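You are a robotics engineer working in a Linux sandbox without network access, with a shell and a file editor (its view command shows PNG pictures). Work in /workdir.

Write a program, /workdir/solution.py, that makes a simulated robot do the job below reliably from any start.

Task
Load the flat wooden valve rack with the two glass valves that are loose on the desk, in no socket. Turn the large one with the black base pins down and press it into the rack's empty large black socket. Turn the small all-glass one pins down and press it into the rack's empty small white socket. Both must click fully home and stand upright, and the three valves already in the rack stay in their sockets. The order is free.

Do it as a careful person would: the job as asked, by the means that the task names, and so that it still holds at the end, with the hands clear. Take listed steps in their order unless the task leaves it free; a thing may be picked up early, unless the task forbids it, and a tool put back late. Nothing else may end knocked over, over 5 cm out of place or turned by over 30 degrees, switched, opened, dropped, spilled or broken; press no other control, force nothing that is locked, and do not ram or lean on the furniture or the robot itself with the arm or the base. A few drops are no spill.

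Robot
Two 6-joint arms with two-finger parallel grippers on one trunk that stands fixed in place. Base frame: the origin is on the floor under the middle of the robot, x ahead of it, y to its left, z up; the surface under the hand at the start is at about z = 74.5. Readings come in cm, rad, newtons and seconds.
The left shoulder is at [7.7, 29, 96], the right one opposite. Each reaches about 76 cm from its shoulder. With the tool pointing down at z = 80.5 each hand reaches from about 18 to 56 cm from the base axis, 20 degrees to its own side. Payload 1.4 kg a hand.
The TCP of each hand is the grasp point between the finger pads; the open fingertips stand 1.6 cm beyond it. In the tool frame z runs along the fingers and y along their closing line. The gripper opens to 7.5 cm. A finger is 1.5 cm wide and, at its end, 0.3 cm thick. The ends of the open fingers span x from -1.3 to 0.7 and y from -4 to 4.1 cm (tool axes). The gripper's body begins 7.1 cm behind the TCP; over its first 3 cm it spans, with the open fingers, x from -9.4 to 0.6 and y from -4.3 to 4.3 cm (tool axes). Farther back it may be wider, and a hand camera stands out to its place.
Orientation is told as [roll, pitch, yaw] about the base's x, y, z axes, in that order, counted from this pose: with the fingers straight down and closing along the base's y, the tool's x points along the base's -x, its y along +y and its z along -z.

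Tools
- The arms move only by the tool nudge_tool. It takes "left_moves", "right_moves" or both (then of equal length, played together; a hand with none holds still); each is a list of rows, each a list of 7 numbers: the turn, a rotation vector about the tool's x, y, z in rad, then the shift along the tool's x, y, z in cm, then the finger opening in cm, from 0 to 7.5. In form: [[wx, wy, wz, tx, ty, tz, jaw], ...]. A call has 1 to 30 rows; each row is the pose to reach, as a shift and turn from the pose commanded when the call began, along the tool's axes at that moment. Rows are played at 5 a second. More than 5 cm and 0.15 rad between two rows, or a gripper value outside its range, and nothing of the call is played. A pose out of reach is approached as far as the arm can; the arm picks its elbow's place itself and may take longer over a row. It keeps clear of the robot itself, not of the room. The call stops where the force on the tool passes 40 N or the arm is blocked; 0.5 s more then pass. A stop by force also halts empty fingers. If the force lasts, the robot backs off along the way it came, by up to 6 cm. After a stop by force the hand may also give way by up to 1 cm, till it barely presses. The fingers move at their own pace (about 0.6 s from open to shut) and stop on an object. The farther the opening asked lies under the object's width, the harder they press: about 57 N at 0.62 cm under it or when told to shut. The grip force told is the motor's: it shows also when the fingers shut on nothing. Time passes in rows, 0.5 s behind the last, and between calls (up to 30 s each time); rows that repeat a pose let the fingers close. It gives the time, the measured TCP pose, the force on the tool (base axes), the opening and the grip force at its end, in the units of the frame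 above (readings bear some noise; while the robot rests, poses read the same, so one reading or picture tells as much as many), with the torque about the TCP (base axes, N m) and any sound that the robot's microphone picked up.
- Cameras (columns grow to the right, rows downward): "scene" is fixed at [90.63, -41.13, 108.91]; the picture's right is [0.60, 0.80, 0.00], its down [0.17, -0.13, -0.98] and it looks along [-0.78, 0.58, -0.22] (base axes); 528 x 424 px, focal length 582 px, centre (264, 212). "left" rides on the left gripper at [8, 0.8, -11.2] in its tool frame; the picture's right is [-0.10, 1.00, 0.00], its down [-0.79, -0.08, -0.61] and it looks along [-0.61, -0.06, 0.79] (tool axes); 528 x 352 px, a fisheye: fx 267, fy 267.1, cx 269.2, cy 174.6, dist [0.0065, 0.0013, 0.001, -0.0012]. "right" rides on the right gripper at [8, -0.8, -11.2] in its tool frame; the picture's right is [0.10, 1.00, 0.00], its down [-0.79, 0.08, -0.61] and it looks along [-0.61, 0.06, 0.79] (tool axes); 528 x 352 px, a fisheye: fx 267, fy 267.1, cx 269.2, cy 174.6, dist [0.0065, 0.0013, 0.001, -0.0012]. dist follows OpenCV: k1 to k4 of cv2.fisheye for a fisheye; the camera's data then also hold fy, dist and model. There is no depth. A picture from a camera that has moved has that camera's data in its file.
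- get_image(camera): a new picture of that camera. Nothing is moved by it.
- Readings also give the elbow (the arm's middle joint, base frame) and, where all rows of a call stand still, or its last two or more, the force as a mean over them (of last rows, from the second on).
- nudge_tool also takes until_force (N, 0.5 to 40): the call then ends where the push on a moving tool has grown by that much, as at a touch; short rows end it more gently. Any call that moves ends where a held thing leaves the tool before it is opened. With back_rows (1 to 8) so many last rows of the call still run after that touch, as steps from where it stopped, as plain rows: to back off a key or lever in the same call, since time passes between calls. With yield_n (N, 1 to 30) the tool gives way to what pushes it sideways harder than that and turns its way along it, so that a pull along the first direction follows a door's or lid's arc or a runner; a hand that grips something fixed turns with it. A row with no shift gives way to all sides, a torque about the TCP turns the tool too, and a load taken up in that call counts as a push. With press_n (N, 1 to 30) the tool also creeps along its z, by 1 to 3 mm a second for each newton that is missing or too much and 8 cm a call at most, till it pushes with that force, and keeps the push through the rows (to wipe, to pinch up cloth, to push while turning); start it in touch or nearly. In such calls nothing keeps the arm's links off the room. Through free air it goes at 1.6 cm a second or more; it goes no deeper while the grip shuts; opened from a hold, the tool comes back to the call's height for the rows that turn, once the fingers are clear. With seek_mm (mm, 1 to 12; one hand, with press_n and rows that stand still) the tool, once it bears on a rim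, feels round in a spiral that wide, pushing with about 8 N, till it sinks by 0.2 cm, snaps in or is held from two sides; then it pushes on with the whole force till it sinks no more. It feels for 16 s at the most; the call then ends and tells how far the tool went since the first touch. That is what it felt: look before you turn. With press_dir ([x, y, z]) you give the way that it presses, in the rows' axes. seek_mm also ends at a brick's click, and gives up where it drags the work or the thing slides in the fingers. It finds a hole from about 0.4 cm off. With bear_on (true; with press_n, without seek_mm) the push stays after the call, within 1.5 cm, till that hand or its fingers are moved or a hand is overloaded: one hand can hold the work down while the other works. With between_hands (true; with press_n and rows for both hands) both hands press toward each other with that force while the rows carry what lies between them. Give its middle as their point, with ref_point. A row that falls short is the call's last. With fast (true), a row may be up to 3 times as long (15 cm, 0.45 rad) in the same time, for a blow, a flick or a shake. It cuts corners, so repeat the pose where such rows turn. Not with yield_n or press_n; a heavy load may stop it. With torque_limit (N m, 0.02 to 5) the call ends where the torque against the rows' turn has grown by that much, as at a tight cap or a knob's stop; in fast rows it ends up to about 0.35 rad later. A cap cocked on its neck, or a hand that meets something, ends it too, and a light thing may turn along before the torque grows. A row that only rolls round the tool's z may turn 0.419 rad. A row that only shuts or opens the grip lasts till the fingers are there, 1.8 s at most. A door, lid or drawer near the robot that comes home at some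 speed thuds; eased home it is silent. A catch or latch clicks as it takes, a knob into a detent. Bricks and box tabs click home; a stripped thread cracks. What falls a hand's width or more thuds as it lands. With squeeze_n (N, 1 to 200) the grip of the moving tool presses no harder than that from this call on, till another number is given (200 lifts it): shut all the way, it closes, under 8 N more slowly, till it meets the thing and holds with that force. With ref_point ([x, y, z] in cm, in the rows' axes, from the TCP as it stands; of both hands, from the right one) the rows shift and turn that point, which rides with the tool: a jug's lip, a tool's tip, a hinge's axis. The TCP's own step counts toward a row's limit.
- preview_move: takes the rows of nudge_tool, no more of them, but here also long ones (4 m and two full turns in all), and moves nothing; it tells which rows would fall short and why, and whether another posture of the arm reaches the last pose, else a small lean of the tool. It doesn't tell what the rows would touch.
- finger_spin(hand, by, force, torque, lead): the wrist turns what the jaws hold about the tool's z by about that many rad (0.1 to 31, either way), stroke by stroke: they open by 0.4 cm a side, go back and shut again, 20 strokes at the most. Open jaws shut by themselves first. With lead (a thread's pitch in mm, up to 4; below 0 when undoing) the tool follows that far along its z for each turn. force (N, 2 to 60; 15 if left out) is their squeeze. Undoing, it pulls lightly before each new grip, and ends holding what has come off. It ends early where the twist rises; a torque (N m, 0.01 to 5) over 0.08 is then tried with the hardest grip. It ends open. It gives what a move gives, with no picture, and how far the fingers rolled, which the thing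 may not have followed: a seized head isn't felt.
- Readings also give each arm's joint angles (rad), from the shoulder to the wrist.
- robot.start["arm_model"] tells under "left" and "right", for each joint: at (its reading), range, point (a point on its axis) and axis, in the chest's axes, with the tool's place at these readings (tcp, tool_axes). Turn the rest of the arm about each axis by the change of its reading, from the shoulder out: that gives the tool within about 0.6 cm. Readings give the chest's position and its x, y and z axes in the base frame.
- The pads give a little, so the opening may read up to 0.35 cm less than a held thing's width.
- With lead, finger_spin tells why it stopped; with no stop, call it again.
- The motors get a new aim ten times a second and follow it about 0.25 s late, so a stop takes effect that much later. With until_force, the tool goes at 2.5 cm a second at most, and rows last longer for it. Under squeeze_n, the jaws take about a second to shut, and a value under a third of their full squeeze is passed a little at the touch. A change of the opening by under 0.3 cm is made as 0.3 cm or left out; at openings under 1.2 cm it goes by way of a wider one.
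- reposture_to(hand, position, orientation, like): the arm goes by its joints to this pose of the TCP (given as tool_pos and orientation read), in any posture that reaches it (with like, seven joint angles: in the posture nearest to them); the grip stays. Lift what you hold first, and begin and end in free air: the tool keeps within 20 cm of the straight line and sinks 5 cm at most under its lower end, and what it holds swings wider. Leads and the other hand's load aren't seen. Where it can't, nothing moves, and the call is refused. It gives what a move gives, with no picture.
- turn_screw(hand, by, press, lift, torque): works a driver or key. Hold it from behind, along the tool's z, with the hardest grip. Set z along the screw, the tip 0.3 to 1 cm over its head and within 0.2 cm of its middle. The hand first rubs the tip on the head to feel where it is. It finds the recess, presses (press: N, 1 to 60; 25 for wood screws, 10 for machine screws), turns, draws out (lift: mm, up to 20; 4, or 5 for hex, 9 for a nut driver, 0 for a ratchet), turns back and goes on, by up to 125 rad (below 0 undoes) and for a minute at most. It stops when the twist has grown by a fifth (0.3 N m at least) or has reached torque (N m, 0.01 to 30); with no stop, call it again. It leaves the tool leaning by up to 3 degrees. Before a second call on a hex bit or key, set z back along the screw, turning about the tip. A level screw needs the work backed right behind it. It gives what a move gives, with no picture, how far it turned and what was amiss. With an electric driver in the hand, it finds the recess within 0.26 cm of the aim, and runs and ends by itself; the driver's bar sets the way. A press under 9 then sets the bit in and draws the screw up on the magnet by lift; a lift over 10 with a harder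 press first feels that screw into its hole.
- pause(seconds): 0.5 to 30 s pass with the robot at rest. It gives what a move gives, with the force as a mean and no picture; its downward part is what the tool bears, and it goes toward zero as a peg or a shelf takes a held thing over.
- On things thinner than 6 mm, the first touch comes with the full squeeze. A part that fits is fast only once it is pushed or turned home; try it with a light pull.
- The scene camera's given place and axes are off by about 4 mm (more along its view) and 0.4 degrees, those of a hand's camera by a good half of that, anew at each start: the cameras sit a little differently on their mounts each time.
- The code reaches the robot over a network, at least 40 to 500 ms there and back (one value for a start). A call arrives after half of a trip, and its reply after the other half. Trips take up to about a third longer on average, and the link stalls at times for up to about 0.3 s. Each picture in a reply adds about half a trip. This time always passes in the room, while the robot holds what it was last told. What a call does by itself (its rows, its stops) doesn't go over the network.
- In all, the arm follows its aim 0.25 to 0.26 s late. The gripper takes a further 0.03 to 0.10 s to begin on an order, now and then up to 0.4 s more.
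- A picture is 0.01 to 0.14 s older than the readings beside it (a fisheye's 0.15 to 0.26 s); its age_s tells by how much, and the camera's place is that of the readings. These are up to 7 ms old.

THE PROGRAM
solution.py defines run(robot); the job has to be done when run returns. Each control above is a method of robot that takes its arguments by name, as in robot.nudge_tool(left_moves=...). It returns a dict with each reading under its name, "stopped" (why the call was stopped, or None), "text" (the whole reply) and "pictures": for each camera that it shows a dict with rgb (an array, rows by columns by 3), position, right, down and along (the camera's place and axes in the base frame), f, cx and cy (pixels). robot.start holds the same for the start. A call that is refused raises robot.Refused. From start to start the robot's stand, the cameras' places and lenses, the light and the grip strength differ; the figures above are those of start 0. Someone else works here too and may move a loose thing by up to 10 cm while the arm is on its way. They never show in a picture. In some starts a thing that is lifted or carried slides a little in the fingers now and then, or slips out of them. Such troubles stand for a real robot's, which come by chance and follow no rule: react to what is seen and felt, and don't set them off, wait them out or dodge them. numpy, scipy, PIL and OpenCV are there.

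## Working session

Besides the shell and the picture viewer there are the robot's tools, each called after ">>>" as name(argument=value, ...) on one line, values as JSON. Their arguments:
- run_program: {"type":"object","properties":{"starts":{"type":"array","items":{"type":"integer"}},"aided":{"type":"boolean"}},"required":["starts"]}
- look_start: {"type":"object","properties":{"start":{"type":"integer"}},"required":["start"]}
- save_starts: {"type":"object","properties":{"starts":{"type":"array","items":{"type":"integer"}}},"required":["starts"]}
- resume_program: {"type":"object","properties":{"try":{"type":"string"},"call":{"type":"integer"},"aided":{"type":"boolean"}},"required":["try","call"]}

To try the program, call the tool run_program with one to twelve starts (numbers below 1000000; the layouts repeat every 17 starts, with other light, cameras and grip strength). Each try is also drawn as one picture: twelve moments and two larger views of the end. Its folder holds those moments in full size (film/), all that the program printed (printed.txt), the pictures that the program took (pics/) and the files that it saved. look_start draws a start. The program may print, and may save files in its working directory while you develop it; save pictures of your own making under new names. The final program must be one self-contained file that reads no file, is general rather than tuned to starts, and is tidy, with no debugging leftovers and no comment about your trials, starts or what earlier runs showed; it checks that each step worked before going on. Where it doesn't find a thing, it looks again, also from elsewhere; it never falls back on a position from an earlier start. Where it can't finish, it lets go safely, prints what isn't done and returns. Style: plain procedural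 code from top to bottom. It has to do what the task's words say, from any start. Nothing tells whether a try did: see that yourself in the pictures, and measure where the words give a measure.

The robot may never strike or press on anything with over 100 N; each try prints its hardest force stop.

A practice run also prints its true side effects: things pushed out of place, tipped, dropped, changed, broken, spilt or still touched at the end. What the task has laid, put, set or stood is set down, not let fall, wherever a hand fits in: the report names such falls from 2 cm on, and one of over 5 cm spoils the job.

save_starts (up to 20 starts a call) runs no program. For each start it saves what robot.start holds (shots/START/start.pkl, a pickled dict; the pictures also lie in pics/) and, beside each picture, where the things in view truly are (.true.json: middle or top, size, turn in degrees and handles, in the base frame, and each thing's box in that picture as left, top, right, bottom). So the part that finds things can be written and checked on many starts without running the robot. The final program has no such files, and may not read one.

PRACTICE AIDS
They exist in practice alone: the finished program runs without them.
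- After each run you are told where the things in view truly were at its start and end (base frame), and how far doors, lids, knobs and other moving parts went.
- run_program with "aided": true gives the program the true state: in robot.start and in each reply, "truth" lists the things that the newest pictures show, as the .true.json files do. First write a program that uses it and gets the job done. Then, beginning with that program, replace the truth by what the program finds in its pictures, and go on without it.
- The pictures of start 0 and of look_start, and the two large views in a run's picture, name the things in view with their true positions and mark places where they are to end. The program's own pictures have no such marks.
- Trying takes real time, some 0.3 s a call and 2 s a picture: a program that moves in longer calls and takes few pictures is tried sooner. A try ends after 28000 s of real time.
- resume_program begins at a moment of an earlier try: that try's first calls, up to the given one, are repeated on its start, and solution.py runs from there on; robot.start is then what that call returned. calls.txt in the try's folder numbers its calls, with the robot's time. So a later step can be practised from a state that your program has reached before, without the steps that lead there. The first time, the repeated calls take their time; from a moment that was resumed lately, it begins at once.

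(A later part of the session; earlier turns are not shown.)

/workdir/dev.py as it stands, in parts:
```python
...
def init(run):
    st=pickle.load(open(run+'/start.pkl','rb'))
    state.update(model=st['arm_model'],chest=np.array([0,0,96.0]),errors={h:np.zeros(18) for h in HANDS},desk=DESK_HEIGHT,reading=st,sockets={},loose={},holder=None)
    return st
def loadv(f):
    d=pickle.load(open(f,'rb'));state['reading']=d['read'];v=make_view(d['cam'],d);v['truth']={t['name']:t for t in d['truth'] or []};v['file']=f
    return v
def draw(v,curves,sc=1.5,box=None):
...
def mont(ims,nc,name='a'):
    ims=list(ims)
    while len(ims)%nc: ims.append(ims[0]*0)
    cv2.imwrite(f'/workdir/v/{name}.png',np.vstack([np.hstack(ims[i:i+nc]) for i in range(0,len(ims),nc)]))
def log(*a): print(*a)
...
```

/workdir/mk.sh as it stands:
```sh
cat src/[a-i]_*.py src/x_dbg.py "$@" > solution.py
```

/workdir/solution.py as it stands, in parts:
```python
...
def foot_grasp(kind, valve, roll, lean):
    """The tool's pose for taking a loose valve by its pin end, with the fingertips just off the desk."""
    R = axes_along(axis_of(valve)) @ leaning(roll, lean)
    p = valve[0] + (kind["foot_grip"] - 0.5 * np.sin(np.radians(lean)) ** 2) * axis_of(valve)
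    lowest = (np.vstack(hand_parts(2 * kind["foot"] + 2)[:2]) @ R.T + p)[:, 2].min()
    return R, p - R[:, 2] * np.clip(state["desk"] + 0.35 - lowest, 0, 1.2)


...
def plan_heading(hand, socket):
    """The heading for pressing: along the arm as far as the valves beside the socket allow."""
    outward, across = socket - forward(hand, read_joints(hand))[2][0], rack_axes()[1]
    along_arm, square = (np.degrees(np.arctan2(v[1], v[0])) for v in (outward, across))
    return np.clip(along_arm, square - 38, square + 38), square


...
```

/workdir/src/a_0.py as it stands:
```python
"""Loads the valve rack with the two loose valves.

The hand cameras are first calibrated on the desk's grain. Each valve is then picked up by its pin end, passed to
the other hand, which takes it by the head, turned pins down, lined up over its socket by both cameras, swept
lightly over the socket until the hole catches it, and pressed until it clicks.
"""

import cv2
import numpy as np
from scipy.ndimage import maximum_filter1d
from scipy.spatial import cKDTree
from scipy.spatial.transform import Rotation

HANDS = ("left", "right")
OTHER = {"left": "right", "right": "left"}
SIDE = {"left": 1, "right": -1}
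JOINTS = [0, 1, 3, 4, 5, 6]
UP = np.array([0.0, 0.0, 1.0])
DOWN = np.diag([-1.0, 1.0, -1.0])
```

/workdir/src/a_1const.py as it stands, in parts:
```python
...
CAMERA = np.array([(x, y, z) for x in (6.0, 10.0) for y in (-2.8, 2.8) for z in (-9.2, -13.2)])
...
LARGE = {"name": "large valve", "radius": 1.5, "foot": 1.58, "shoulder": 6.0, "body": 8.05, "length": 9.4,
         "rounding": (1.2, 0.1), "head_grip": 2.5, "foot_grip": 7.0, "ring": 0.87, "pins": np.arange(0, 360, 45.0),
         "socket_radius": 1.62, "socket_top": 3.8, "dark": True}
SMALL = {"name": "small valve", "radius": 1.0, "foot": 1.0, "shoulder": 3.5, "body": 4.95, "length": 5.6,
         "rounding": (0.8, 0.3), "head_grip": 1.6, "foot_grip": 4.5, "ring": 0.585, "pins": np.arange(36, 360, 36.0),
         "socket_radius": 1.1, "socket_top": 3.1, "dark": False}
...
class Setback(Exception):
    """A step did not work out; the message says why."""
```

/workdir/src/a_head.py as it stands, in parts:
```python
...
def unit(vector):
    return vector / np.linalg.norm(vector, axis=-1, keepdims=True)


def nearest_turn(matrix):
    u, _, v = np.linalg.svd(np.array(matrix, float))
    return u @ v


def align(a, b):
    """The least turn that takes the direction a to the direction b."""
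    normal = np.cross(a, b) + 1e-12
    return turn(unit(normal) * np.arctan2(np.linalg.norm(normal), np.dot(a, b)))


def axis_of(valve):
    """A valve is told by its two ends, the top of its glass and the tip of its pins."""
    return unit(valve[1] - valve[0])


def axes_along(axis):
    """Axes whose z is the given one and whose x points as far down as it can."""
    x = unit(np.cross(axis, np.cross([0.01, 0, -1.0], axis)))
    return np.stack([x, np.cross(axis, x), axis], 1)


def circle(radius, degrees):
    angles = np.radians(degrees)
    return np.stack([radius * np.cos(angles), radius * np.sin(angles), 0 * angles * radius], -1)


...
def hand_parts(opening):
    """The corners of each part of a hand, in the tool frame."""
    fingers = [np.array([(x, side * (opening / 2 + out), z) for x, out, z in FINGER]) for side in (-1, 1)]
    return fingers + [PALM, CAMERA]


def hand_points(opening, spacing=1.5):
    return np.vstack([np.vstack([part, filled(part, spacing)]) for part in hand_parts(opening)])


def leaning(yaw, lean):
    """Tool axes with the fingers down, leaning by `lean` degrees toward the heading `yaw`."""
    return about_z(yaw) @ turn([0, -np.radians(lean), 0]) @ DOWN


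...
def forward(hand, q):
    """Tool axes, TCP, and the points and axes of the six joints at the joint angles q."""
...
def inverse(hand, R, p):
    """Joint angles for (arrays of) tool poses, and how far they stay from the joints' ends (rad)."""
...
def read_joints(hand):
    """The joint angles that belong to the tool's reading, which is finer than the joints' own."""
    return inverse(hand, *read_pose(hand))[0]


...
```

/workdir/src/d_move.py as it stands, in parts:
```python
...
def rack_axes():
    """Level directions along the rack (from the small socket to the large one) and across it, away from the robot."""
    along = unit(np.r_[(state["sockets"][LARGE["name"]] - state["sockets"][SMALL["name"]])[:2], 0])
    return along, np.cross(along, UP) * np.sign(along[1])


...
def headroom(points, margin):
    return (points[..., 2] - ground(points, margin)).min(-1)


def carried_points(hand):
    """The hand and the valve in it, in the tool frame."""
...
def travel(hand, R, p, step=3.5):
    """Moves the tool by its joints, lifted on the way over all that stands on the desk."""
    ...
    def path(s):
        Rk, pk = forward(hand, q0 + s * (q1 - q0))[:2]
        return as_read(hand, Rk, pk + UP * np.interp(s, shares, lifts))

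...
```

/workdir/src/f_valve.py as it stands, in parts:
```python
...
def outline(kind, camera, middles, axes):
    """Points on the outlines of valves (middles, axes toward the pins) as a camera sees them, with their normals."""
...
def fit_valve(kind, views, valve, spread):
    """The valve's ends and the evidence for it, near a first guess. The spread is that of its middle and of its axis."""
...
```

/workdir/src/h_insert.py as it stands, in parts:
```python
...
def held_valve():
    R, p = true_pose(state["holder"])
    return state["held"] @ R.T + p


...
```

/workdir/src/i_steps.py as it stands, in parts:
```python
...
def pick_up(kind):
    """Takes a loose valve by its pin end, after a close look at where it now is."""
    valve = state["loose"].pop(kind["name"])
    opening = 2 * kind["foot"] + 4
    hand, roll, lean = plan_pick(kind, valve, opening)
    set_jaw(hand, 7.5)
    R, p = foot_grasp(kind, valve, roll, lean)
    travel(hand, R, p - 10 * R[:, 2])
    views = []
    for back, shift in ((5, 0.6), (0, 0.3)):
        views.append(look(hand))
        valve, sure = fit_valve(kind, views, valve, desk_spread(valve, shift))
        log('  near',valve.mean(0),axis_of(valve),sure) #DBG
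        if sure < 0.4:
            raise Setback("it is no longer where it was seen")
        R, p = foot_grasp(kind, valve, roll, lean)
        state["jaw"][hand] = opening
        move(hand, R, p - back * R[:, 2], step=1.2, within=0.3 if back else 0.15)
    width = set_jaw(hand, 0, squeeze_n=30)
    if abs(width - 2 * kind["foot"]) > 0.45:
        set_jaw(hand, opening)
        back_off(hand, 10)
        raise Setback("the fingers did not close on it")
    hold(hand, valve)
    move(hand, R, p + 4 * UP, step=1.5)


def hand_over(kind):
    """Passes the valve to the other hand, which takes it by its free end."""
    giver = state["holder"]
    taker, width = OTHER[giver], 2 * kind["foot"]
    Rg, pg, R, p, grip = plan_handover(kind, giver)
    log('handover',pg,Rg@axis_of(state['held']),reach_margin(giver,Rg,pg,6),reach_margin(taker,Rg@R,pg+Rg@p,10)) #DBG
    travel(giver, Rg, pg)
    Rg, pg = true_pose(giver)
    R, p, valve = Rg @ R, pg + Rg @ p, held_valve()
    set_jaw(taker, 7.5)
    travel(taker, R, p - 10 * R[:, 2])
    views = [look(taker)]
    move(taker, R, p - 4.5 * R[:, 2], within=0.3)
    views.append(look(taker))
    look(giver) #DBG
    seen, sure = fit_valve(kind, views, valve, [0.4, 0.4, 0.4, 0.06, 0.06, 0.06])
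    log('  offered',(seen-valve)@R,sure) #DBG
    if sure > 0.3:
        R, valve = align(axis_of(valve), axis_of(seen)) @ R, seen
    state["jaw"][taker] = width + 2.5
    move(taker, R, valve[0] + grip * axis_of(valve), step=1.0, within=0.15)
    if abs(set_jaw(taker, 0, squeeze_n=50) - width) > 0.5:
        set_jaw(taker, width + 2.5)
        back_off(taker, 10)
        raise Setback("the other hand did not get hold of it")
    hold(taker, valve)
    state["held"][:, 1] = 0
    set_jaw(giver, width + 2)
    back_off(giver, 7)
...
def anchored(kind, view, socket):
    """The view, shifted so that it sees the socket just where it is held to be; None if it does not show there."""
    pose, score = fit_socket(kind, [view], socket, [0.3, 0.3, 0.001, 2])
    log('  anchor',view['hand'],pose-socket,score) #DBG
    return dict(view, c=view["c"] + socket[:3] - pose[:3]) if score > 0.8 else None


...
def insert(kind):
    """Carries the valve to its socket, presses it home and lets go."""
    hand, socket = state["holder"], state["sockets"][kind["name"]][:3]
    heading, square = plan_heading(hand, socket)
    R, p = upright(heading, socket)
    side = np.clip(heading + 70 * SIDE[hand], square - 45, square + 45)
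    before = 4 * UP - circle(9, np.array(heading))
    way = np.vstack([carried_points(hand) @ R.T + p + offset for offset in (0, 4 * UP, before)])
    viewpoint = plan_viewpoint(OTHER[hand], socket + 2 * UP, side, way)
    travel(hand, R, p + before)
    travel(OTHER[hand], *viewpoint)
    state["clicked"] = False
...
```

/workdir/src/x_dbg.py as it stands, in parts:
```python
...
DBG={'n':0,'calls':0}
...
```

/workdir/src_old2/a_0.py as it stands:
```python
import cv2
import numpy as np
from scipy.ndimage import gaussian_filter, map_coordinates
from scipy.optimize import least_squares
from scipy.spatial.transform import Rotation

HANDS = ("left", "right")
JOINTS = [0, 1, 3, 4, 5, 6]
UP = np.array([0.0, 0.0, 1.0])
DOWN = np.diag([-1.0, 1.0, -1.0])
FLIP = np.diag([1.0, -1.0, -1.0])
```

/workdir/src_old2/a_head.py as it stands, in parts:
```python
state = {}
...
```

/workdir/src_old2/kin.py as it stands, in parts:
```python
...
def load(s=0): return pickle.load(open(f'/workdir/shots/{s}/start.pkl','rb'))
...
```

```bash
cd /workdir; cat > src/g_plan.py <<'E'
# ---------------------------------------------------------------- planning

def reach_margin(hand, R, p, back):
    """How far the joints stay from their ends at a pose and at `back` cm behind it."""
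    return np.minimum(inverse(hand, R, p)[1], inverse(hand, R, p - back * R[..., 2])[1])


def press_heading(hand, kind):
    """The heading for pressing: along the arm, as far as the valves beside the socket allow."""
    outward = state["sockets"][kind["name"]][:3] - forward(hand, read_joints(hand))[2][0]
    square = heading_of(rack_axes()[1])
    return np.clip(heading_of(outward), square - 38, square + 38)


def press_margin(hand, kind, lean):
    """How well a hand that holds the valve by its head at this lean reaches the socket."""
    places = state["sockets"][kind["name"]][:3] + np.outer(kind["length"] - kind["head_grip"] + np.array([-1, 4]), UP)
    return inverse(hand, leaning(press_heading(hand, kind), lean), places)[1].min()


def press_lean(hand, kind):
    """The least lean at which a hand reaches the socket with ease, or None."""
    return next((lean for lean in (30, 34, 38, 42) if press_margin(hand, kind, lean) > 0.25), None)


def grasp(kind, valve, end, roll, lean):
    """The tool's pose for taking a valve by one end ("head" or "foot")."""
    axis = axis_of(valve)
    R = axes_along(axis if end == "foot" else -axis) @ leaning(roll, lean)
    return R, valve[0] + (kind[end + "_grip"] - 0.4 * (abs(lean) > 60 and end == "foot")) * axis


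def desk_grasp(kind, valve, *choice):
    """The same, drawn back so that the fingertips stay off the desk."""
    R, p = grasp(kind, valve, *choice)
    lowest = (np.vstack(hand_parts(2 * kind["foot"] + 2)[:2]) @ R.T + p)[:, 2].min()
    return R, p - R[:, 2] * np.clip(state["desk"] + 0.35 - lowest, 0, 1.2)


def plan_pick(kind, valve, opening):
    """The hand, end, roll and lean that take a loose valve with the most room, so that it can be brought home."""
    points, options = hand_points(opening), []
    leans = {hand: press_lean(hand, kind) for hand in HANDS}
    for end, roll, lean in product(("foot", "head"), range(0, 360, 15), (20, 35, 62, 75, 90, -62, -75, -90)):
        R, p = desk_grasp(kind, valve, end, roll, lean)
        if R[2, 2] > -0.7 or abs(R[2, 1]) > 0.1:
            continue
        room = sum(headroom(points @ R.T + p, margin) > 0.1 for margin in (0.3, 1.5, 3.0))
        for hand in HANDS:
            margin, last_lean = reach_margin(hand, R, p, 7), leans[OTHER[hand] if end == "foot" else hand]
            if room and last_lean and margin > 0.08:
                merit = min(margin, 0.4) + 0.1 * room - 0.003 * abs(lean) - 0.03 * last_lean - 0.3 * (end == "head")
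                options.append((merit - 0.03 * np.abs(inverse(hand, R, p)[0][5]), hand, end, roll, lean))
    if not options:
        raise Setback("no hand can get at it")
    log('pick',*max(options)) #DBG
    return max(options)[1:]


def held_end(kind):
    return "head" if -state["held"][0] @ axis_of(state["held"]) < kind["body"] / 2 else "foot"


def plan_handover(kind, giver, end):
    """A low pose for the giver, and the taker's grasp of the given end in the giver's tool frame."""
    taker, width = OTHER[giver], 2 * kind["radius"]
    own = cKDTree(np.vstack([hand_points(width + extra, 0.4) for extra in (0, 2)]))
    other = np.vstack([hand_points(width + extra, 0.4) for extra in (0, 2.5)])
    lean = (press_lean(taker, kind) or 30) if end == "head" else 20
    grasps = [grasp(kind, state["held"], end, roll, lean) for roll in range(0, 360, 10)]
    gaps = np.array([own.query(other @ R.T + p, distance_upper_bound=0.6)[0].min(initial=0.6) for R, p in grasps])
    log('gaps',''.join(str(int(10*g)) for g in gaps),lean) #DBG
    random, count, points, options = np.random.default_rng(0), 60000, hand_points(5.0), []
    Rs = Rotation.from_quat(random.normal(size=(count, 4))).as_matrix()
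    ps = random.uniform([28, -12, state["desk"] + 10], [42, 16, state["desk"] + 28], (count, 3))
    margins = reach_margin(giver, Rs, ps, 7)
    Rs, ps, margins = Rs[margins > 0.12], ps[margins > 0.12], margins[margins > 0.12]
    for gap, (R, p) in zip(gaps, grasps):
        if gap < gaps.max() - 0.15:
            continue
        Rt, pt = Rs @ R, ps + Rs @ p
        both = np.minimum(margins, reach_margin(taker, Rt, pt, 10))
        merits = np.minimum(both, 0.25) + gap - 0.01 * ps[:, 2]
        for k in np.argsort(-merits)[:40]:
            placed = np.vstack([points @ Rs[k].T + ps[k], points @ Rt[k].T + pt[k]])
            if both[k] > 0.12 and headroom(placed, 4.0) > 3:
                options.append((merits[k], Rs[k], ps[k], R, p))
                break
    if not options:
        raise Setback("the hands cannot meet")
    return max(options, key=lambda option: option[0])[1:]


def plan_viewpoint(hand, target, heading, keep_off):
    """The pose with the nearest view of a target from about this heading, clear of the desk and of some points."""
    options = []
    for yaw, lean, y, z in product(range(-60, 61, 10), (35, 42, 50, 58), range(-9, 10, 3), (6, 8, 10, 13, 16, 20)):
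        R = leaning(heading + yaw, lean)
        sight = R @ ([2, y, z] - CAMERA.mean(0))
        slope = np.degrees(np.arcsin(-unit(sight)[2]))
        cost = np.linalg.norm(sight) + 0.25 * abs(heading_of(sight) - heading) + 0.3 * abs(slope - 29) + 0.1 * abs(y)
        options.append((cost, R, target - R @ [2, y, z]))
    points, others = hand_points(7.5), cKDTree(keep_off)
    for _, R, p in sorted(options, key=lambda option: option[0]):
        placed = points @ R.T + p
        if reach_margin(hand, R, p, 5) > 0.1 and headroom(placed, 1.5) > 2 and others.query(placed)[0].min() > 2.5:
            return R, p
    raise Setback("the free hand cannot get a view of the socket")


def upright(heading, tip):
    """The tool's pose that holds the valve pins down with their tip at a point."""
    R = leaning(heading, 0) @ align(axis_of(state["held"]), UP)
    return R, tip - R @ state["held"][1]


E
python - <<'E'
s=open('src/a_head.py').read()
s=s.replace('def nearest_turn','def heading_of(vector):\n    return np.degrees(np.arctan2(vector[1], vector[0]))\n\n\ndef nearest_turn')
open('src/a_head.py','w').write(s)
s=open('src/a_0.py').read()
s=s.replace('import cv2','from itertools import product\n\nimport cv2')
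open('src/a_0.py','w').write(s)
s=open('src/i_steps.py').read()
s=s.replace('hand, roll, lean = plan_pick','hand, *choice = plan_pick').replace('foot_grasp(kind, valve, roll, lean)','desk_grasp(kind, valve, *choice)').replace('travel(hand, R, p - 10 * R[:, 2])\n    views = []','travel(hand, R, p - 7 * R[:, 2])\n    views = []').replace('((5, 0.6), (0, 0.3))','((3, 0.6), (0, 0.3))').replace("by its pin end, after","by one end, after")
s=s.replace('''    Rg, pg, R, p, grip = plan_handover(kind, giver)''','''    end = "head" if held_end(kind) == "foot" else "foot"
    Rg, pg, R, p = plan_handover(kind, giver, end)''').replace('valve[0] + grip * axis_of(valve)','valve[0] + kind[end + "_grip"] * axis_of(valve)')
s=s.replace('heading, square = plan_heading(hand, socket)','heading, square = press_heading(hand, kind), heading_of(rack_axes()[1])')
open('src/i_steps.py','w').write(s)
E
cat > p7.py <<'E'
from dev import *
st=init('runs/016_start0')
for dy in(0,10):
  state['sockets']={LARGE['name']:np.array([53,5+dy,78.3,0]),SMALL['name']:np.array([53.5,-6+dy,77.6,0])}
  for k,y in((LARGE,2),(SMALL,-12)):
   for lying in(0,70,200):
    ax=UP if not lying else circle(1,np.array(lying));mid=np.array([38,y+dy,74.5+(k['foot'] if lying else k['length']/2)])
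    valve=mid+np.outer([-.5,.5],ax)*k['length'];t=time.time()
    h,*ch=plan_pick(k,valve,2*k['foot']+4);R,p=desk_grasp(k,valve,*ch)
    state['holder']=h;state['held']=(valve-p)@R
    for end in(['head'] if ch[0]=='foot' else ['foot','head']):
        Rg,pg,R2,p2=plan_handover(k,h,end);print(' ho',pg,Rg@axis_of(state['held']),reach_margin(h,Rg,pg,6).round(2),reach_margin(OTHER[h],Rg@R2,pg+Rg@p2,10).round(2))
        state['held']=(state['held']-p2)@R2;h=state['holder']=OTHER[h]
    socket=state['sockets'][k['name']][:3]
    heading,square=press_heading(h,k),heading_of(rack_axes()[1]);R,p=upright(heading,socket)
    side = np.clip(heading + 70 * SIDE[h], square - 45, square + 45)
    vp=plan_viewpoint(OTHER[h], socket + 2 * UP, side, np.vstack([carried_points(h) @ R.T + p + o for o in (0, 4*UP,4*UP-circle(9,np.array(heading)))]))
    s=socket+2*UP-vp[1]-vp[0]@CAMERA.mean(0)
    print(' ins',h,round(heading),'view',vp[1],vp[0][:,2],'d %.0f h %.0f el %.0f'%(np.linalg.norm(s),heading_of(s),np.degrees(np.arcsin(-unit(s)[2]))),'%.1fs'%(time.time()-t))
E
python p7.py | cut -c1-120
```

```text
pick -0.2600009768133259 right foot 45 20
gaps 666666666666666666666666666666666666 30
 ho [35.58  8.72 86.66] [ 0.12 -0.97  0.21] 0.45 0.26
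 ins left -28 view [45.59 -1.67 88.89] [ 0.63  0.57 -0.53] d 25 h 42 el 18 0.5s
pick -0.582089168345529 left foot 180 -75
gaps 666665666665665102120156656666656666 34
 ho [34.3   3.01 84.61] [-0.54  0.73 -0.42] 0.42 0.27
 ins right 37 view [44.67 10.47 88.89] [ 0.71 -0.47 -0.53] d 25 h -33 el 18 0.5s
pick -0.39949363404808497 right foot 180 -62
gaps 666666666666666666666666666666666666 30
 ho [31.84  3.29 84.52] [-0.39 -0.63 -0.67] 0.29 0.34
 ins left -28 view [45.59 -1.67 88.89] [ 0.63  0.57 -0.53] d 25 h 42 el 18 0.5s
pick -0.2637041075861817 left foot 300 20
gaps 311100221135421010101012453112200111 30
 ho [ 33.79 -10.58  90.51] [0.03 0.99 0.1 ] 0.15 0.38
 ins right 27 view [47.45  4.94 91.42] [ 0.65 -0.41 -0.64] d 28 h -46 el 27 0.5s
pick -0.4173176274080936 left foot 180 -62
gaps 112111154301101234443210110345111121 30
 ho [34.3   3.01 84.61] [-0.42  0.86 -0.28] 0.42 0.51
 ins right 27 view [47.45  4.94 91.42] [ 0.65 -0.41 -0.64] d 28 h -46 el 27 0.4s
pick -0.434642752033473 left foot 0 62
gaps 543212446666665432123456666664421234 30
 ho [39.48 14.99 84.55] [ 0.16  0.86 -0.48] 0.48 0.33
 ins right 27 view [47.45  4.94 91.42] [ 0.65 -0.41 -0.64] d 28 h -46 el 27 0.5s
pick -0.26370606931879004 right foot 60 20
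gaps 666666666666666666666666666666666666 30
 ho [35.58  8.72 86.66] [ 0.12 -0.97  0.21] 0.45 0.26
 ins left -18 view [47.97  3.55 92.12] [ 0.61  0.47 -0.64] d 28 h 51 el 27 0.6s
pick -0.7459634508540627 left head 0 62
gaps 666666666666666666666666666666666666 20
 ho [35.49  7.88 85.05] [-0.19 -0.89  0.41] 0.34 0.27
gaps 666666666666666666666666666666666666 30
 ho [35.58  8.72 86.66] [ 0.12 -0.97  0.21] 0.45 0.26
 ins left -18 view [47.97  3.55 92.12] [ 0.61  0.47 -0.64] d 28 h 51 el 27 0.9s
pick -0.4034128473390566 right foot 180 -62
gaps 666666666666666666666666666666666666 30
 ho [31.84  3.29 84.52] [-0.39 -0.63 -0.67] 0.29 0.34
 ins left -18 view [47.97  3.55 92.12] [ 0.61  0.47 -0.64] d 28 h 51 el 27 0.6s
pick -0.2600013693730381 left foot 315 20
gaps 311100221135421010101012453112200111 30
 ho [ 33.79 -10.58  90.51] [0.03 0.99 0.1 ] 0.15 0.38
 ins right 36 view [47.34 14.87 89.49] [ 0.74 -0.19 -0.64] d 27 h -36 el 24 0.4s
pick -0.42246847896285045 left foot 180 -62
gaps 112111154301101234443210110345111121 30
 ho [34.3   3.01 84.61] [-0.42  0.86 -0.28] 0.42 0.51
 ins right 36 view [47.34 14.87 89.49] [ 0.74 -0.19 -0.64] d 27 h -36 el 24 0.4s
pick -0.39741146453080933 right foot 180 -62
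gaps 112111154301001234443210010345111121 30
 ho [31.84  3.29 84.52] [-0.39 -0.63 -0.67] 0.29 0.54
 ins left -29 view [48.69 -7.54 89.49] [ 0.71  0.28 -0.64] d 27 h 43 el 24 0.5s
```

```bash
cd /workdir; sh mk.sh; python -c "import solution"
```

```text
(no output)
```

>>> run_program(starts=[0,1], aided=true)

```text
start 0: the program ran to its end; ended at 528 s after 267 calls; force stops 0; side effects: none; picture: runs/026_start0/film.png
truly, at the start (base frame, cm): right octal rack socket middle [53.0, 5.0, 77.5], turned -90.0 degrees; right noval rack socket middle [53.5, -6.0, 77.1], turned -90.0 degrees; power valve middle [38.0, 2.0, 79.2], turned -90.0 degrees; driver valve middle [38.0, -12.0, 77.3], turned -90.0 degrees; spare rectifier valve middle [53.0, 11.0, 81.5], turned -90.0 degrees; spare power valve middle [53.0, 17.0, 81.7], turned -90.0 degrees; glass fuse middle [48.7, 1.0, 77.9], turned -90.0 degrees; blackened fuse middle [48.7, -3.5, 77.9], turned -90.0 degrees; valve rack middle [51.5, 5.0, 75.6], turned -90.0 degrees; spare preamp valve middle [53.5, -0.5, 79.8], turned -90.0 degrees; glass beaker middle [58.0, 25.5, 80.0], turned -90.0 degrees; valve type knob middle [66.1, 7.0, 82.9], turned to -0.0 degrees (shut -50.0, open 100.0); dummy load middle [55.7, -34.0, 78.1], turned -90.0 degrees; lid middle [62.5, 36.0, 85.3], turned -80.0 degrees; speaker plug middle [47.8, -42.0, 75.2], turned -177.0 degrees; amplifier plug middle [65.5, -22.8, 79.3], turned -90.0 degrees
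truly, at the end (base frame, cm): right octal rack socket middle [53.0, 5.0, 77.5], turned -90.0 degrees; right noval rack socket middle [53.6, -6.0, 77.1], turned -90.0 degrees; speaker plug middle [47.8, -42.0, 75.2], turned -177.0 degrees; paint brush middle [52.0, 44.0, 75.3], turned -82.0 degrees; spare power valve middle [53.0, 17.0, 81.7], turned -90.0 degrees; lid middle [62.5, 36.0, 85.3], turned -80.0 degrees; dummy load middle [55.7, -34.0, 78.1], turned -90.0 degrees; glass beaker middle [58.0, 25.5, 80.0], turned -90.0 degrees; alcohol bottle middle [62.5, 36.0, 80.1], turned -80.0 degrees; spare rectifier valve middle [53.0, 11.0, 81.5], turned -90.0 degrees; speaker lead middle [52.4, -56.5, 74.8]; power valve middle [53.0, 5.0, 81.7], turned -10.0 degrees; amplifier plug middle [65.5, -22.8, 79.3], turned -90.0 degrees; driver valve middle [53.6, -6.1, 79.7], turned -21.0 degrees; blackened fuse middle [48.8, -3.5, 77.9], turned -90.0 degrees; valve rack middle [51.5, 5.0, 75.6], turned -90.0 degrees
truly, parts that move: valve type knob turns from -50 (shut) to 100 (open) degrees: -0 at the start, -0 to -0 on the way, -0 at the end; test button slides from 0 (shut) to 2 (open) mm: -0 at the start, -0 to -0 on the way, -0 at the end; bench outlet switch turns from -12 (shut) to 12 (open) degrees: -12 at the start, -12 to -12 on the way, -12 at the end; valve tester switch turns from -12 (shut) to 12 (open) degrees: -12 at the start, -12 to -12 on the way, -12 at the end

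start 1: the program ran to its end; ended at 341 s after 169 calls; force stops 0; side effects: power valve is still touched; picture: runs/026_start1/film.png
truly, at the start (base frame, cm): right octal rack socket middle [53.0, 15.0, 77.5], turned -90.0 degrees; right noval rack socket middle [53.5, 4.0, 77.1], turned -90.0 degrees; power valve middle [38.0, 12.0, 79.2], turned -90.0 degrees; driver valve middle [38.0, -2.0, 77.3], turned -90.0 degrees; spare rectifier valve middle [53.0, 21.0, 81.5], turned -90.0 degrees; spare power valve middle [53.0, 27.0, 81.7], turned -90.0 degrees; spare preamp valve middle [53.5, 9.5, 79.8], turned -90.0 degrees; valve rack middle [51.5, 15.0, 75.6], turned -90.0 degrees; dummy load middle [55.8, -24.0, 78.1], turned -90.0 degrees; speaker plug middle [47.8, -32.0, 75.2], turned -177.0 degrees; amplifier plug middle [65.5, -12.8, 79.3], turned -90.0 degrees; glass beaker middle [58.0, 35.5, 80.0], turned -90.0 degrees; bench outlet switch middle [65.9, -5.0, 78.4], turned to -12.0 degrees (shut -12.0, open 12.0); valve type knob middle [66.1, 17.0, 82.9], turned to -0.0 degrees (shut -50.0, open 100.0); valve tester switch middle [66.4, 25.0, 82.3], turned to -12.0 degrees (shut -12.0, open 12.0); test button middle [66.7, 5.5, 82.2], slid to -0.0 (shut 0.0, open 0.2)
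truly, at the end (base frame, cm): right octal rack socket middle [53.0, 15.0, 77.5], turned -90.0 degrees; right noval rack socket middle [53.5, 4.0, 77.1], turned -90.0 degrees; power valve middle [42.7, 18.5, 87.2], turned 42.0 degrees; blackened fuse middle [48.7, 6.5, 77.9], turned -90.0 degrees; glass fuse middle [48.7, 11.0, 77.9], turned -90.0 degrees; spare preamp valve middle [53.5, 9.5, 79.8], turned -90.0 degrees; spare rectifier valve middle [53.0, 21.0, 81.5], turned -90.0 degrees; spare power valve middle [53.0, 27.0, 81.7], turned -90.0 degrees; valve rack middle [51.5, 15.0, 75.6], turned -90.0 degrees; driver valve middle [38.0, -2.0, 77.3], turned -90.0 degrees; test button middle [66.7, 5.5, 82.2], slid to -0.0 (shut 0.0, open 0.2); valve type knob middle [66.1, 17.0, 82.9], turned to -0.0 degrees (shut -50.0, open 100.0); valve tester switch middle [66.4, 25.0, 82.3], turned to -12.0 degrees (shut -12.0, open 12.0); glass beaker middle [58.0, 35.5, 80.0], turned -90.0 degrees; bench outlet switch middle [65.9, -5.0, 78.4], turned to -12.0 degrees (shut -12.0, open 12.0); valve tester middle [72.0, 14.5, 78.2], turned -90.0 degrees
truly, parts that move: bench outlet switch turns from -12 (shut) to 12 (open) degrees: -12 at the start, -12 to -12 on the way, -12 at the end; valve type knob turns from -50 (shut) to 100 (open) degrees: -0 at the start, -0 to -0 on the way, -0 at the end; valve tester switch turns from -12 (shut) to 12 (open) degrees: -12 at the start, -12 to -12 on the way, -12 at the end; test button slides from 0 (shut) to 2 (open) mm: -0 at the start, -0 to -0 on the way, -0 at the end
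large valve it did not click into its socket
```

```bash
cd /workdir; cat > lg.sh <<'E'
cat runs/$1*/log.txt | sed -e "s/stops so far: [0-9]*//; s/stopped in row/STOP/; s/the commanded pose is now the measured one//; s/  */ /g" | cut -c1-${3:-150} | tail -n ${2:-40}
E
sh lg.sh 026_start0 1000 | grep -v '^#' ; echo; sh lg.sh 026_start1 1000 | grep -v '^#' 
```

```text
socket [ 51.78 5.45 78.34 135.47] [0.3 0.75 7.16 0.72 0.92 0.5 ]
socket [ 52.38 -5.44 77.68 234.56] [1.96 0.54 0.77 0.62 0.44 0.21]
find large valve False 4538 [36.96 2.34 79.22] [-0. 0. 1.] [0.6 0.31 0.18 0.28]
find small valve False 7681 [ 37.08 -11.5 77.48] [-0. -0. 1.] [0.63 0.33 0.24 0.23]
pick -0.26 right foot 45 20
 near [36.74 2.34 79.12] [-0. -0. 1.] 0.53
 near [36.74 2.36 79.07] [-0. -0. 1.] 0.57
gaps 666666666666666666666666666666666666 30
handover [35.58 8.72 86.77] [ 0.12 -0.97 0.21] 0.45 0.26
 offered [[-0.18 -0.2 0.42] [-0.08 -0.03 0.36]] 0.64
 anchor left [ 0.16 -0.05 -0. -0.9 ] 10.50
 anchor right [ 0.08 0.45 -0. 2.41] 2.76
 lined [[-0.06 -0.3 -0.27] [-0.24 -0.32 -0.26]] [-1.24 0.74] 0.56
 anchor left [ 0.19 0.08 -0. 1.14] 10.54
 anchor right [0.14 0.47 0. 3.78] 2.97
 lined [[-0.09 -0.22 0.01] [ 0.19 -0.24 0.01]] [ 1.19 -0.6 ] 0.50
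 anchor left [0.13 0.28 0. 0.68] 9.95
 anchor right [ 0.13 0.36 -0. 4.57] 2.97
 lined [[-0.28 0.06 -0.01] [ 0.01 -0.02 -0.01]] [ 1.32 -1.24] 0.53
 touch [-0.22 0.12 -0.44]
 sweep [-0.32 -0.35 -0.45 0.29] 0
 sweep [-0.27 0.26 -0.4 0.61] 1
 sweep [-0.24 -0.41 -0.44 0.67] 2
 press 3 [-0.03 -0.01 -0.07]
 press 7 [-0.06 -0.01 -0.19]
 press 10 [-0.07 -0.05 -0.3 ]
 press 13 [-0.07 -0.06 -0.39]
 press 16 [-0.06 -0.13 -0.48]
 press 19 [ 1.06 -0.8 -0.89]
 press 22 [ 1.03 -0.71 -1.9 ]
 press 25 [ 0.86 -0.61 -2.25]
 anchor left [ 0.26 0.05 0.01 -0.68] 10.29
 anchor right [ 0.17 0.4 -0. 3.95] 2.65
 lined [[-0.69 0.12 0.35] [-1.02 0.14 0.36]] [-1.75 1.25] 0.47
 anchor left [ 0.15 0.05 -0.01 45.1 ] 9.69
 anchor right [ 0.28 0.38 -0. 40.52] 2.77
 lined [[ 1.1 -0.12 0.07] [-0.28 0.05 0.18]] [-7.08 5.1 ] 0.45
 anchor left [ 0.21 0.24 -0.01 0.94] 9.45
 anchor right [ 0.25 0.36 -0. -1.53] 2.59
 lined [[ 1.7 -0.2 -0.36] [-0.41 -0.2 -0.1 ]] [-11.95 6.56] 0.54
 touch [-0.35 0.19 -1.27]
 press 3 [-0.05 0.02 -0.15]
 press 7 [-0.08 -0. -0.33]
 press 10 [ 0.09 -0.12 -0.42]
 press 13 [ 0.34 -0.29 -0.57]
 press 16 [ 0.5 -0.46 -0.83]
 press 19 [ 0.58 -0.56 -0.94]
 press 22 [ 1.18 -0.87 -0.14]
 seated [[ 0.09 0.12 -0.55] [ 0.19 0.14 -0.55]] 0.53
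pick -0.26 right foot 30 20
 near [ 36.86 -11.52 77.41] [ 0. -0. 1.] 0.47
 near [ 36.72 -11.57 77.31] [-0. -0.01 1. ] 0.50
gaps 211001322345310110101101354222200011 30
handover [36.36 14.76 88.17] [ 0.25 -0.95 0.17] 0.36 0.31
 offered [[-0.16 -0.2 0.36] [-0.01 -0.02 0.27]] 0.53
 anchor left [ 0.56 -0.25 -0. -0.13] 7.17
 anchor right [-1.2 -0.71 -0.01 -0.67] 3.33
 lined [[-0.56 -0.13 0.09] [-0.64 -0.52 0.11]] [-4.75 -1.87] 0.49
 anchor left [ 0.52 -0.09 0. -2.02] 7.16
 anchor right [-1.21 -0.74 -0. -2.39] 3.31
 lined [[-0.13 -0.09 0.1 ] [ 0.12 -0.12 0.1 ]] [ 0.58 -1.58] 0.56
 anchor left [ 0.95 -0.29 0. 71.79] 3.62
 anchor right [-0.29 -0.9 -0.01 -3.47] 1.71
 lined [[-0.95 -0.11 -0.05] [-0.99 0.01 -0.05]] [-1.87 2.08] 0.50
 touch [-0.2 0.15 -0.2 ]
 sweep [-0.46 -0.54 -0.27 0.29] 0
 sweep [-0.5 0.02 -0.29 0.56] 1
 sweep [-0.41 -0.51 -0.28 0.54] 2
 press 3 [-0.22 0.17 -0.07]
 press 7 [-0.64 0.22 -0.59]
 press 10 [-0.46 0.04 -0.3 ]
 press 13 [-0.46 0.04 -0.3 ]
 press 16 [-0.46 0.03 -0.3 ]
 press 19 [-0.46 0.04 -0.3 ]
 press 22 [-0.46 0.04 -0.3 ]
 press 25 [-0.46 0.04 -0.3 ]
FAR [ 0.14 2.73 -6.73 3.32 0.1 0.85]
FAR [-0.24 4.61 -7.25 4.46 0.6 0.9 ]
FAR [-0.16 4.07 -7.86 4.26 0.12 -0.22]
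FAR [ 0.15 2.94 -6.68 3.16 -0.14 -0.36]
 anchor left [ 1.46 -0.87 0. 2.1 ] 6.84
 anchor right [-0.52 -1.1 -0. -3.24] 1.83
 lined [[-0.47 -0.06 -0.36] [-0.84 0.45 -0.33]] [-0.09 6.3 ] 0.44
 anchor left [ 0.31 0.64 -0. 114.95] 3.48
 anchor right [-0.27 -0.88 -0. 1.51] 1.64
 lined [[ 0.67 -0.39 0.37] [ 0.59 -0.34 0.37]] [-0.48 0.95] 0.44
 anchor left [ 0.7 -0.1 -0. 1.08] 8.03
 anchor right [-1.12 -0.75 -0. 2.09] 3.23
 lined [[ 0.82 0.18 0.1 ] [ 0.89 -0.07 0.11]] [-1.14 -2.37] 0.48
 touch [-0.32 0.24 -0.23]
 sweep [-0.52 -0.98 -0.21 0.9 ] 0
 sweep [-0.41 0.1 -0.22 1.08] 1
 sweep [-0.38 -0.43 -0.18 0.53] 2
 press 3 [ 0.03 0.09 -0.13]
 press 7 [-0.05 0.07 -0.38]
 press 10 [-0.07 0.07 -0.51]
 press 13 [-0.13 0.06 -0.76]
 press 16 [-0.18 0.06 -0.97]
 press 19 [-0.02 -0.05 -1.43]
 seated [[ 0.22 0.13 -0.52] [-0.09 -0.01 -0.51]] 0.53

socket [52.1 14.25 78.27 -0.56] [0.28 0.84 6.42 0.76 0.5 0.16]
socket [ 52.4 3.28 77.61 -129.07] [3.67 0.76 0.2 0.51 0.34 0.82]
find large valve False 4859 [37.1 11.46 79.19] [0. 0. 1.] [0.59 0.26 0.27 0.25]
find small valve False 7896 [36.87 -2.49 77.35] [0. 0. 1.] [0.6 0.24 0.28 0.23]
pick -0.26 right foot 45 20
 near [36.86 11.65 79.27] [-0. 0. 1.] 0.63
 near [37.1 11.83 79.13] [0. 0. 1.] 0.57
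gaps 666666666666666666666666666666666666 30
handover [33.23 13.66 88.19] [ 0.27 -0.95 0.18] 0.41 0.28
 offered [[-0.16 0.29 0.92] [-0.39 0.08 1.05]] 0.66
 anchor left [-0.07 -0.06 -0.02 0.78] 9.62
 anchor right [-0.49 -0.07 -0. 0.94] 6.29
 lined [[-0.73 -0.16 0.38] [-0.57 0.3 0.39]] [1.65 2.45] 0.53
 anchor left [-0.1 -0.02 0.02 -0.97] 9.28
 anchor right [-0.48 -0.07 0.01 -1.17] 5.76
 lined [[ 0.08 -0.2 0.01] [ 0.04 0. 0.01]] [-0.1 1.46] 0.58
 anchor left [-0.04 0.16 0. -0.35] 9.55
 anchor right [-0.49 -0.01 0. -0.75] 6.47
 lined [[ 0.05 -0.16 -0.02] [-0.04 -0.22 -0.02]] [-0.64 0.06] 0.62
 touch [-0.24 0.08 -0.07]
 sweep [-0.22 -0.39 -0.08 0.52] 0
 sweep [-0.21 0.21 -0.11 0.6 ] 1
 sweep [-0.16 -0.32 -0.11 0.52] 2
 press 3 [ 0.04 0.03 -0.05]
 press 7 [ 0.01 0.1 -0.14]
 press 10 [ 0.28 0. -0.26]
 press 13 [ 0.92 -0.2 -0.48]
 press 16 [ 0.92 -0.17 -1.57]
 press 19 [ 0.89 -0.21 -1.71]
 press 22 [ 0.87 -0.15 -1.82]
 press 25 [ 0.51 -0.08 -2.31]
 anchor left [-0.02 0.17 -0.01 0.28] 9.55
 anchor right [-0.41 -0.08 -0. -0.55] 5.20
 lined [[ 0.38 0.16 0.11] [-1.13 -0.01 0.23]] [-9.05 2.02] 0.57
 anchor left [-0.15 -0.01 -0. 0.52] 9.73
 anchor right [-0.37 -0.08 -0.01 0.49] 5.73
 lined [[ 0.08 0.15 -0. ] [ 0.08 0.16 -0. ]] [0.06 0.31] 0.54
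 touch [-0.38 0.13 -0.05]
 sweep [-0.34 -0.73 -0.02 0.49] 0
 sweep [-0.31 0.24 -0.05 0.97] 1
 sweep [-0.26 -0.67 -0.04 0.91] 2
 press 3 [-0. -0.1 -0.06]
 press 7 [-0.02 -0.07 -0.14]
 press 10 [-0.01 -0.08 -0.22]
 press 13 [ 0.09 -0.16 -0.33]
 press 16 [ 0.87 -0.37 -0.49]
 press 19 [ 1.49 -0.49 -0.71]
 press 22 [ 2.29 -0.39 -1.29]
 press 25 [ 2.35 -0.47 -1.32]
 anchor left [-0.14 0.11 0. -4.21] 5.66
 anchor right [-0.25 -0.12 0.01 44.99] 5.74
 lined [[ 0.21 0.02 0.03] [-0.56 -0.42 0.11]] [-8.18 -0.1 ] 0.29
 anchor left [ -0.49 0.23 0. -12.55] 3.83
 anchor right [-0.23 -0.12 0.01 -0. ] 5.43
 lined [[ 0.69 0.08 0.28] [-1.07 0.35 0.54]] [-12.4 5.92] 0.46
 anchor left [-0.08 0.16 0.02 -0.71] 6.93
 anchor right [-0.25 -0.14 0.02 -0.01] 5.35
 lined [[ 0.63 -0.17 -0.35] [-0.59 -0.03 -0.21]] [-9.41 4.01] 0.56
 touch [-0.52 0.18 -0.05]
 sweep [-0.46 -0.53 -0.08 0.58] 0
 sweep [-0.52 0.21 -0.08 0.73] 1
 sweep [-0.43 -0.88 -0.06 1.09] 2
 press 3 [-0.07 -0.12 0.03]
 press 7 [-0.14 -0.16 -0.07]
 press 10 [-0.05 -0.19 -0.19]
 press 13 [-0.07 -0.18 -0.39]
 press 16 [ 1.04 -0.62 0.62]
 press 19 [ 0.95 -0.54 0.79]
 press 22 [ 0.17 -0.25 0.15]
 press 25 [ 0.26 -0.26 -0.01]
SETBACK it did not click into its socket
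```

```bash
cd /workdir; sh lg.sh 026_start1 1000 125| awk '/offered/{f=1} f' | head -75
```

```text
 offered [[-0.16 0.29 0.92] [-0.39 0.08 1.05]] 0.66
#47 l t=123 [31.76 16.85 86.4 ] F [0.1, 2.4, 2.1] j 5.70 ([33.4, 15.8, 87.2], 100)
#48 l t=125 [31.98 16.99 86.41] F [-0.1, -1.5, -0.9] j 5.70 ([33.4, 15.8, 87.2], 100)
#49 l t=127 [31.95 17. 86.38] F [0.0, -1.3, -0.3] j 2.96 {'squeeze_n': 50} ([33.3, 15.8, 87.2], 100)
#50 r t=129 [33.24 13.49 88.03] F [1.3, 2.4, -3.3] j 5.16 ([33.3, 15.8, 87.2], 100)
#51 r t=131 [32.6 6.55 88.86] F [1.1, 1.9, -3.0] j 5.16 ([33.4, 15.8, 87.2], 100)
#52 r t=137 [ 29.9 -35.94 100.03] F [-1.5, 1.0, -3.4] j 7.48 ([33.4, 15.8, 87.2], 100)
#53 l t=144 [43.52 17.28 89.03] F [0.7, 0.7, -2.1] j 2.96 ([43.8, 18.1, 87.2], 2)
#54 r t=149 [45.19 6.96 88.61] F [-0.1, -1.1, 0.3] j 7.48 ([43.8, 18.1, 87.3], 1)
#55 l t=152 [52.02 14.41 88.37] F [-4.4, 2.1, -1.0] j 2.96 ([52.3, 15.5, 86.6], 2)
#56 l t=153 [52.12 14.36 88.48] F [2.7, -0.6, -1.6] j 2.96 ([52.4, 15.4, 86.6], 2)
#57 l t=155 [52.13 14.32 88.52] F [3.6, -0.9, -1.8] j 2.96 ([52.4, 15.4, 86.7], 2)
#58 look 20 left line_up
 anchor left [-0.07 -0.06 -0.02 0.78] 9.62
#59 look 21 right line_up
 anchor right [-0.49 -0.07 -0. 0.94] 6.29
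 lined [[-0.73 -0.16 0.38] [-0.57 0.3 0.39]] [1.65 2.45] 0.53
#60 l t=158 [52.56 14.16 86.52] F [-4.3, 0.2, -0.5] j 2.96 ([52.7, 14.9, 84.7], 3)
#61 l t=159 [52.65 14.2 86.6 ] F [-1.3, 0.4, -1.7] j 2.96 ([52.8, 15.0, 84.8], 3)
#62 l t=160 [52.64 13.97 86.68] F [-1.0, -0.2, -1.7] j 2.96 ([52.9, 14.9, 84.8], 3)
#63 look 22 left line_up
 anchor left [-0.1 -0.02 0.02 -0.97] 9.28
#64 look 23 right line_up
 anchor right [-0.48 -0.07 0.01 -1.17] 5.76
 lined [[ 0.08 -0.2 0.01] [ 0.04 0. 0.01]] [-0.1 1.46] 0.58
#65 l t=163 [52.65 14.21 86.51] F [4.7, -1.3, -1.6] j 2.96 ([52.8, 14.9, 84.7], 3)
#66 l t=164 [52.68 14.24 86.52] F [7.2, -2.1, -0.7] j 2.96 ([52.8, 15.0, 84.7], 3)
#67 l t=166 [52.55 14.16 86.55] F [0.1, -0.4, -2.5] j 2.96 ([52.7, 15.0, 84.7], 3)
#68 l t=167 [52.81 14.23 86.72] F [0.2, -0.3, -1.4] j 2.96 ([53.0, 15.0, 84.9], 3)
#69 look 24 left line_up
 anchor left [-0.04 0.16 0. -0.35] 9.55
#70 look 25 right line_up
 anchor right [-0.49 -0.01 0. -0.75] 6.47
 lined [[ 0.05 -0.16 -0.02] [-0.04 -0.22 -0.02]] [-0.64 0.06] 0.62
#71 l t=170 [52.5 14.51 85.53] F [3.6, -2.1, -0.7] j 2.96 ([52.7, 15.2, 83.7], 3)
#72 l t=171 [52.46 14.58 85.02] F [-0.5, -0.7, 0.4] j 2.96 ([52.7, 15.3, 83.3], 3)
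#73 l t=172 [52.43 14.56 84.81] F [0.9, -0.1, 2.1] j 2.96 ([52.7, 15.3, 83.0], 3)
#74 l t=173 [52.49 14.55 84.79] F [-0.3, -0.8, 1.8] j 2.96 ([52.8, 15.3, 83.0], 2)
#75 l t=175 [52.64 14.51 84.76] F [1.3, -1.3, 3.3] j 2.96 ([52.9, 15.3, 83.0], 2)
 touch [-0.24 0.08 -0.07]
#76 l t=177 [52.43 13.94 84.76] F [0.5, 1.4, 3.4] j 2.96 ([52.8, 15.0, 83.0], 2)
 sweep [-0.22 -0.39 -0.08 0.52] 0
#77 l t=179 [52.72 14.69 84.71] F [-5.4, -1.6, 1.5] j 2.96 ([52.9, 15.3, 83.0], 4)
 sweep [-0.21 0.21 -0.11 0.6 ] 1
#78 l t=181 [52.55 14.02 84.73] F [-0.3, 1.7, 3.1] j 2.96 ([52.9, 15.1, 83.0], 2)
 sweep [-0.16 -0.32 -0.11 0.52] 2
#79 l t=184 [52.66 14.38 84.68] F [-3.6, 0.4, 3.5] j 2.96 ([52.9, 15.2, 83.0], 3)
 press 3 [ 0.04 0.03 -0.05]
#80 l t=186 [52.63 14.48 84.58] F [-4.5, 0.6, 7.2] j 2.96 ([53.0, 15.2, 83.0], 3)
 press 7 [ 0.01 0.1 -0.14]
#81 l t=188 [52.79 14.39 84.48] F [-4.8, 0.5, 10.8] j 2.96 ([53.1, 15.1, 82.9], 4)
 press 10 [ 0.28 0. -0.26]
#82 l t=191 [53.36 14.22 84.26] F [-2.7, 0.3, 11.4] j 2.96 ([53.6, 15.0, 82.8], 9)
 press 13 [ 0.92 -0.2 -0.48]
#83 l t=193 [53.33 14.21 83.17] F [-3.8, 0.5, 11.6] j 2.94 ([53.7, 15.0, 81.8], 9)
 press 16 [ 0.92 -0.17 -1.57]
#84 l t=196 [53.3 14.23 83.03] F [-4.3, 1.7, 18.0] j 2.94 ([53.7, 15.0, 81.8], 9)
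 press 19 [ 0.89 -0.21 -1.71]
#85 l t=198 [53.3 14.28 82.92] F [-5.8, 0.9, 22.0] j 2.94 ([53.7, 15.0, 81.8], 9)
 press 22 [ 0.87 -0.15 -1.82]
#86 l t=200 [53.02 14.31 82.42] F [-4.4, 1.0, 25.0] j 2.94 ([53.7, 15.0, 81.8], 9)
 press 25 [ 0.51 -0.08 -2.31]
#87 l t=202 [53.61 14.19 83.27] F [-9.5, 0.4, 10.1] j 2.94 ([53.8, 14.9, 81.8], 10)
#88 l t=203 [53.84 14.05 83.48] F [-1.9, 0.2, 3.9] j 2.94 ([53.9, 14.9, 81.9], 12)
#89 l t=204 [53.8 13.95 83.65] F [-2.1, 1.6, 0.1] j 2.94 ([53.8, 15.0, 81.9], 12)
#90 l t=206 [52.64 14.52 87.8 ] F [0.1, -0.8, -3.0] j 2.94 ([52.5, 15.4, 86.1], 13)
#91 l t=208 [52.63 14.38 88.13] F [-2.5, 0.5, -2.0] j 2.94 ([52.6, 15.4, 86.4], 12)
#92 l t=209 [52.76 14.48 88.2 ] F [1.3, -0.8, -0.9] j 2.94 ([52.7, 15.4, 86.5], 12)
#93 look 26 left line_up
 anchor left [-0.02 0.17 -0.01 0.28] 9.55
#94 look 27 right line_up
 anchor right [-0.41 -0.08 -0. -0.55] 5.20
 lined [[ 0.38 0.16 0.11] [-1.13 -0.01 0.23]] [-9.05 2.02] 0.57
#95 l t=212 [52.53 14.37 86.54] F [1.3, 0.9, -0.6] j 2.94 ([52.8, 15.3, 84.7], 4)
#96 l t=214 [52.64 14.31 86.57] F [-0.9, 0.3, 1.4] j 2.94 ([53.0, 15.3, 84.8], 3)
```

```bash
cd /workdir; cat >> dev.py <<'E'
def L(run,n):
    f=glob.glob('runs/%s*/s%03d*'%(run,n))[0];d=pickle.load(open(f,'rb'))
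    if 'model' not in state: init(os.path.dirname(f))
    state.update(d['state']);return loadv(f)
def show(kind,v,valve,h=60,sc=3,extra=[],centre=None):
    P=outline(kind,v['c'],valve.mean(0)[None],axis_of(valve)[None])[0][0]
    w=dict(v,rgb=v['rgb']*(0.6+0.4*v['free'][...,None]))
    return draw(w,[p[None] for p in P]+extra,sc,(valve.mean(0) if centre is None else centre,h))
def sock_curves(kind,s):
    return [s[:3]+circle(kind['socket_radius'],np.arange(0,361,10.))]+[p[None] for p in s[:3]+circle(kind['ring'],s[3]+kind['pins'])]
E
cat > p8.py <<'E'
from dev import *
ims=[]
for run,n,k,name in(('026_start1',24,LARGE,'power valve'),('026_start0',24,LARGE,'power valve'),('026_start0',42,SMALL,'driver valve')):
    vs=[L(run,n),L(run,n+1)];s=state['sockets'][k['name']];print(vs[0]['file'],vs[0]['truth'].get(name,{}).get('tilt'))
    vs=[anchored(k,v,s) for v in vs];valve,sure=fit_valve(k,vs,held_valve(),[.3,.3,.3,.06,.06,.06]);print(np.degrees(axis_of(valve)),valve.mean(0)-s[:3])
    ims+=[show(k,v,valve,h,400/2/h,sock_curves(k,s),valve[1]+2*UP) for v,h in zip(vs,(100,80))]
mont([ims[i] for i in(0,2,4,1,3,5)],3)
E
ls runs/026_start0/s0[34]*|cut -d/ -f3|tr '\n' ' '; python p8.py
```

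```text
s030_left_line_up.pkl s031_right_line_up.pkl s032_left_insert.pkl s033_right_insert.pkl s034_right_pick_up.pkl s035_right_pick_up.pkl s036_left_hand_over.pkl s037_left_hand_over.pkl s038_right_hand_over.pkl s039_left_line_up.pkl s040_right_line_up.pkl s041_left_line_up.pkl s042_right_line_up.pkl s043_left_line_up.pkl s044_right_line_up.pkl s045_left_line_up.pkl s046_right_line_up.pkl s047_left_line_up.pkl s048_right_line_up.pkl s049_left_line_up.pkl runs/026_start1/s024_left_line_up.pkl 3
  anchor left [-0.04  0.16  0.   -0.35] 9.547357059478411
  anchor right [-0.49 -0.01  0.   -0.75] 6.4654531007506115
[ -0.64   0.06 -57.29] [-0.01 -0.12  6.6 ]
runs/026_start0/s024_left_line_up.pkl 2
  anchor left [ 0.15  0.27  0.   45.67] 9.949489287394876
  anchor right [ 0.15  0.37 -0.    5.11] 2.979945936127043
[  0.71  -0.97 -57.28] [-0.25  0.08  6.49]
runs/026_start0/s042_right_line_up.pkl 2
  anchor right [-1.18 -0.75 -0.   -1.55] 3.3664189797321833
  anchor left [ 0.99 -0.3  -0.   73.21] 3.656053317178556
[  1.34  -1.17 -57.27] [-0.23  0.11  4.19]
```

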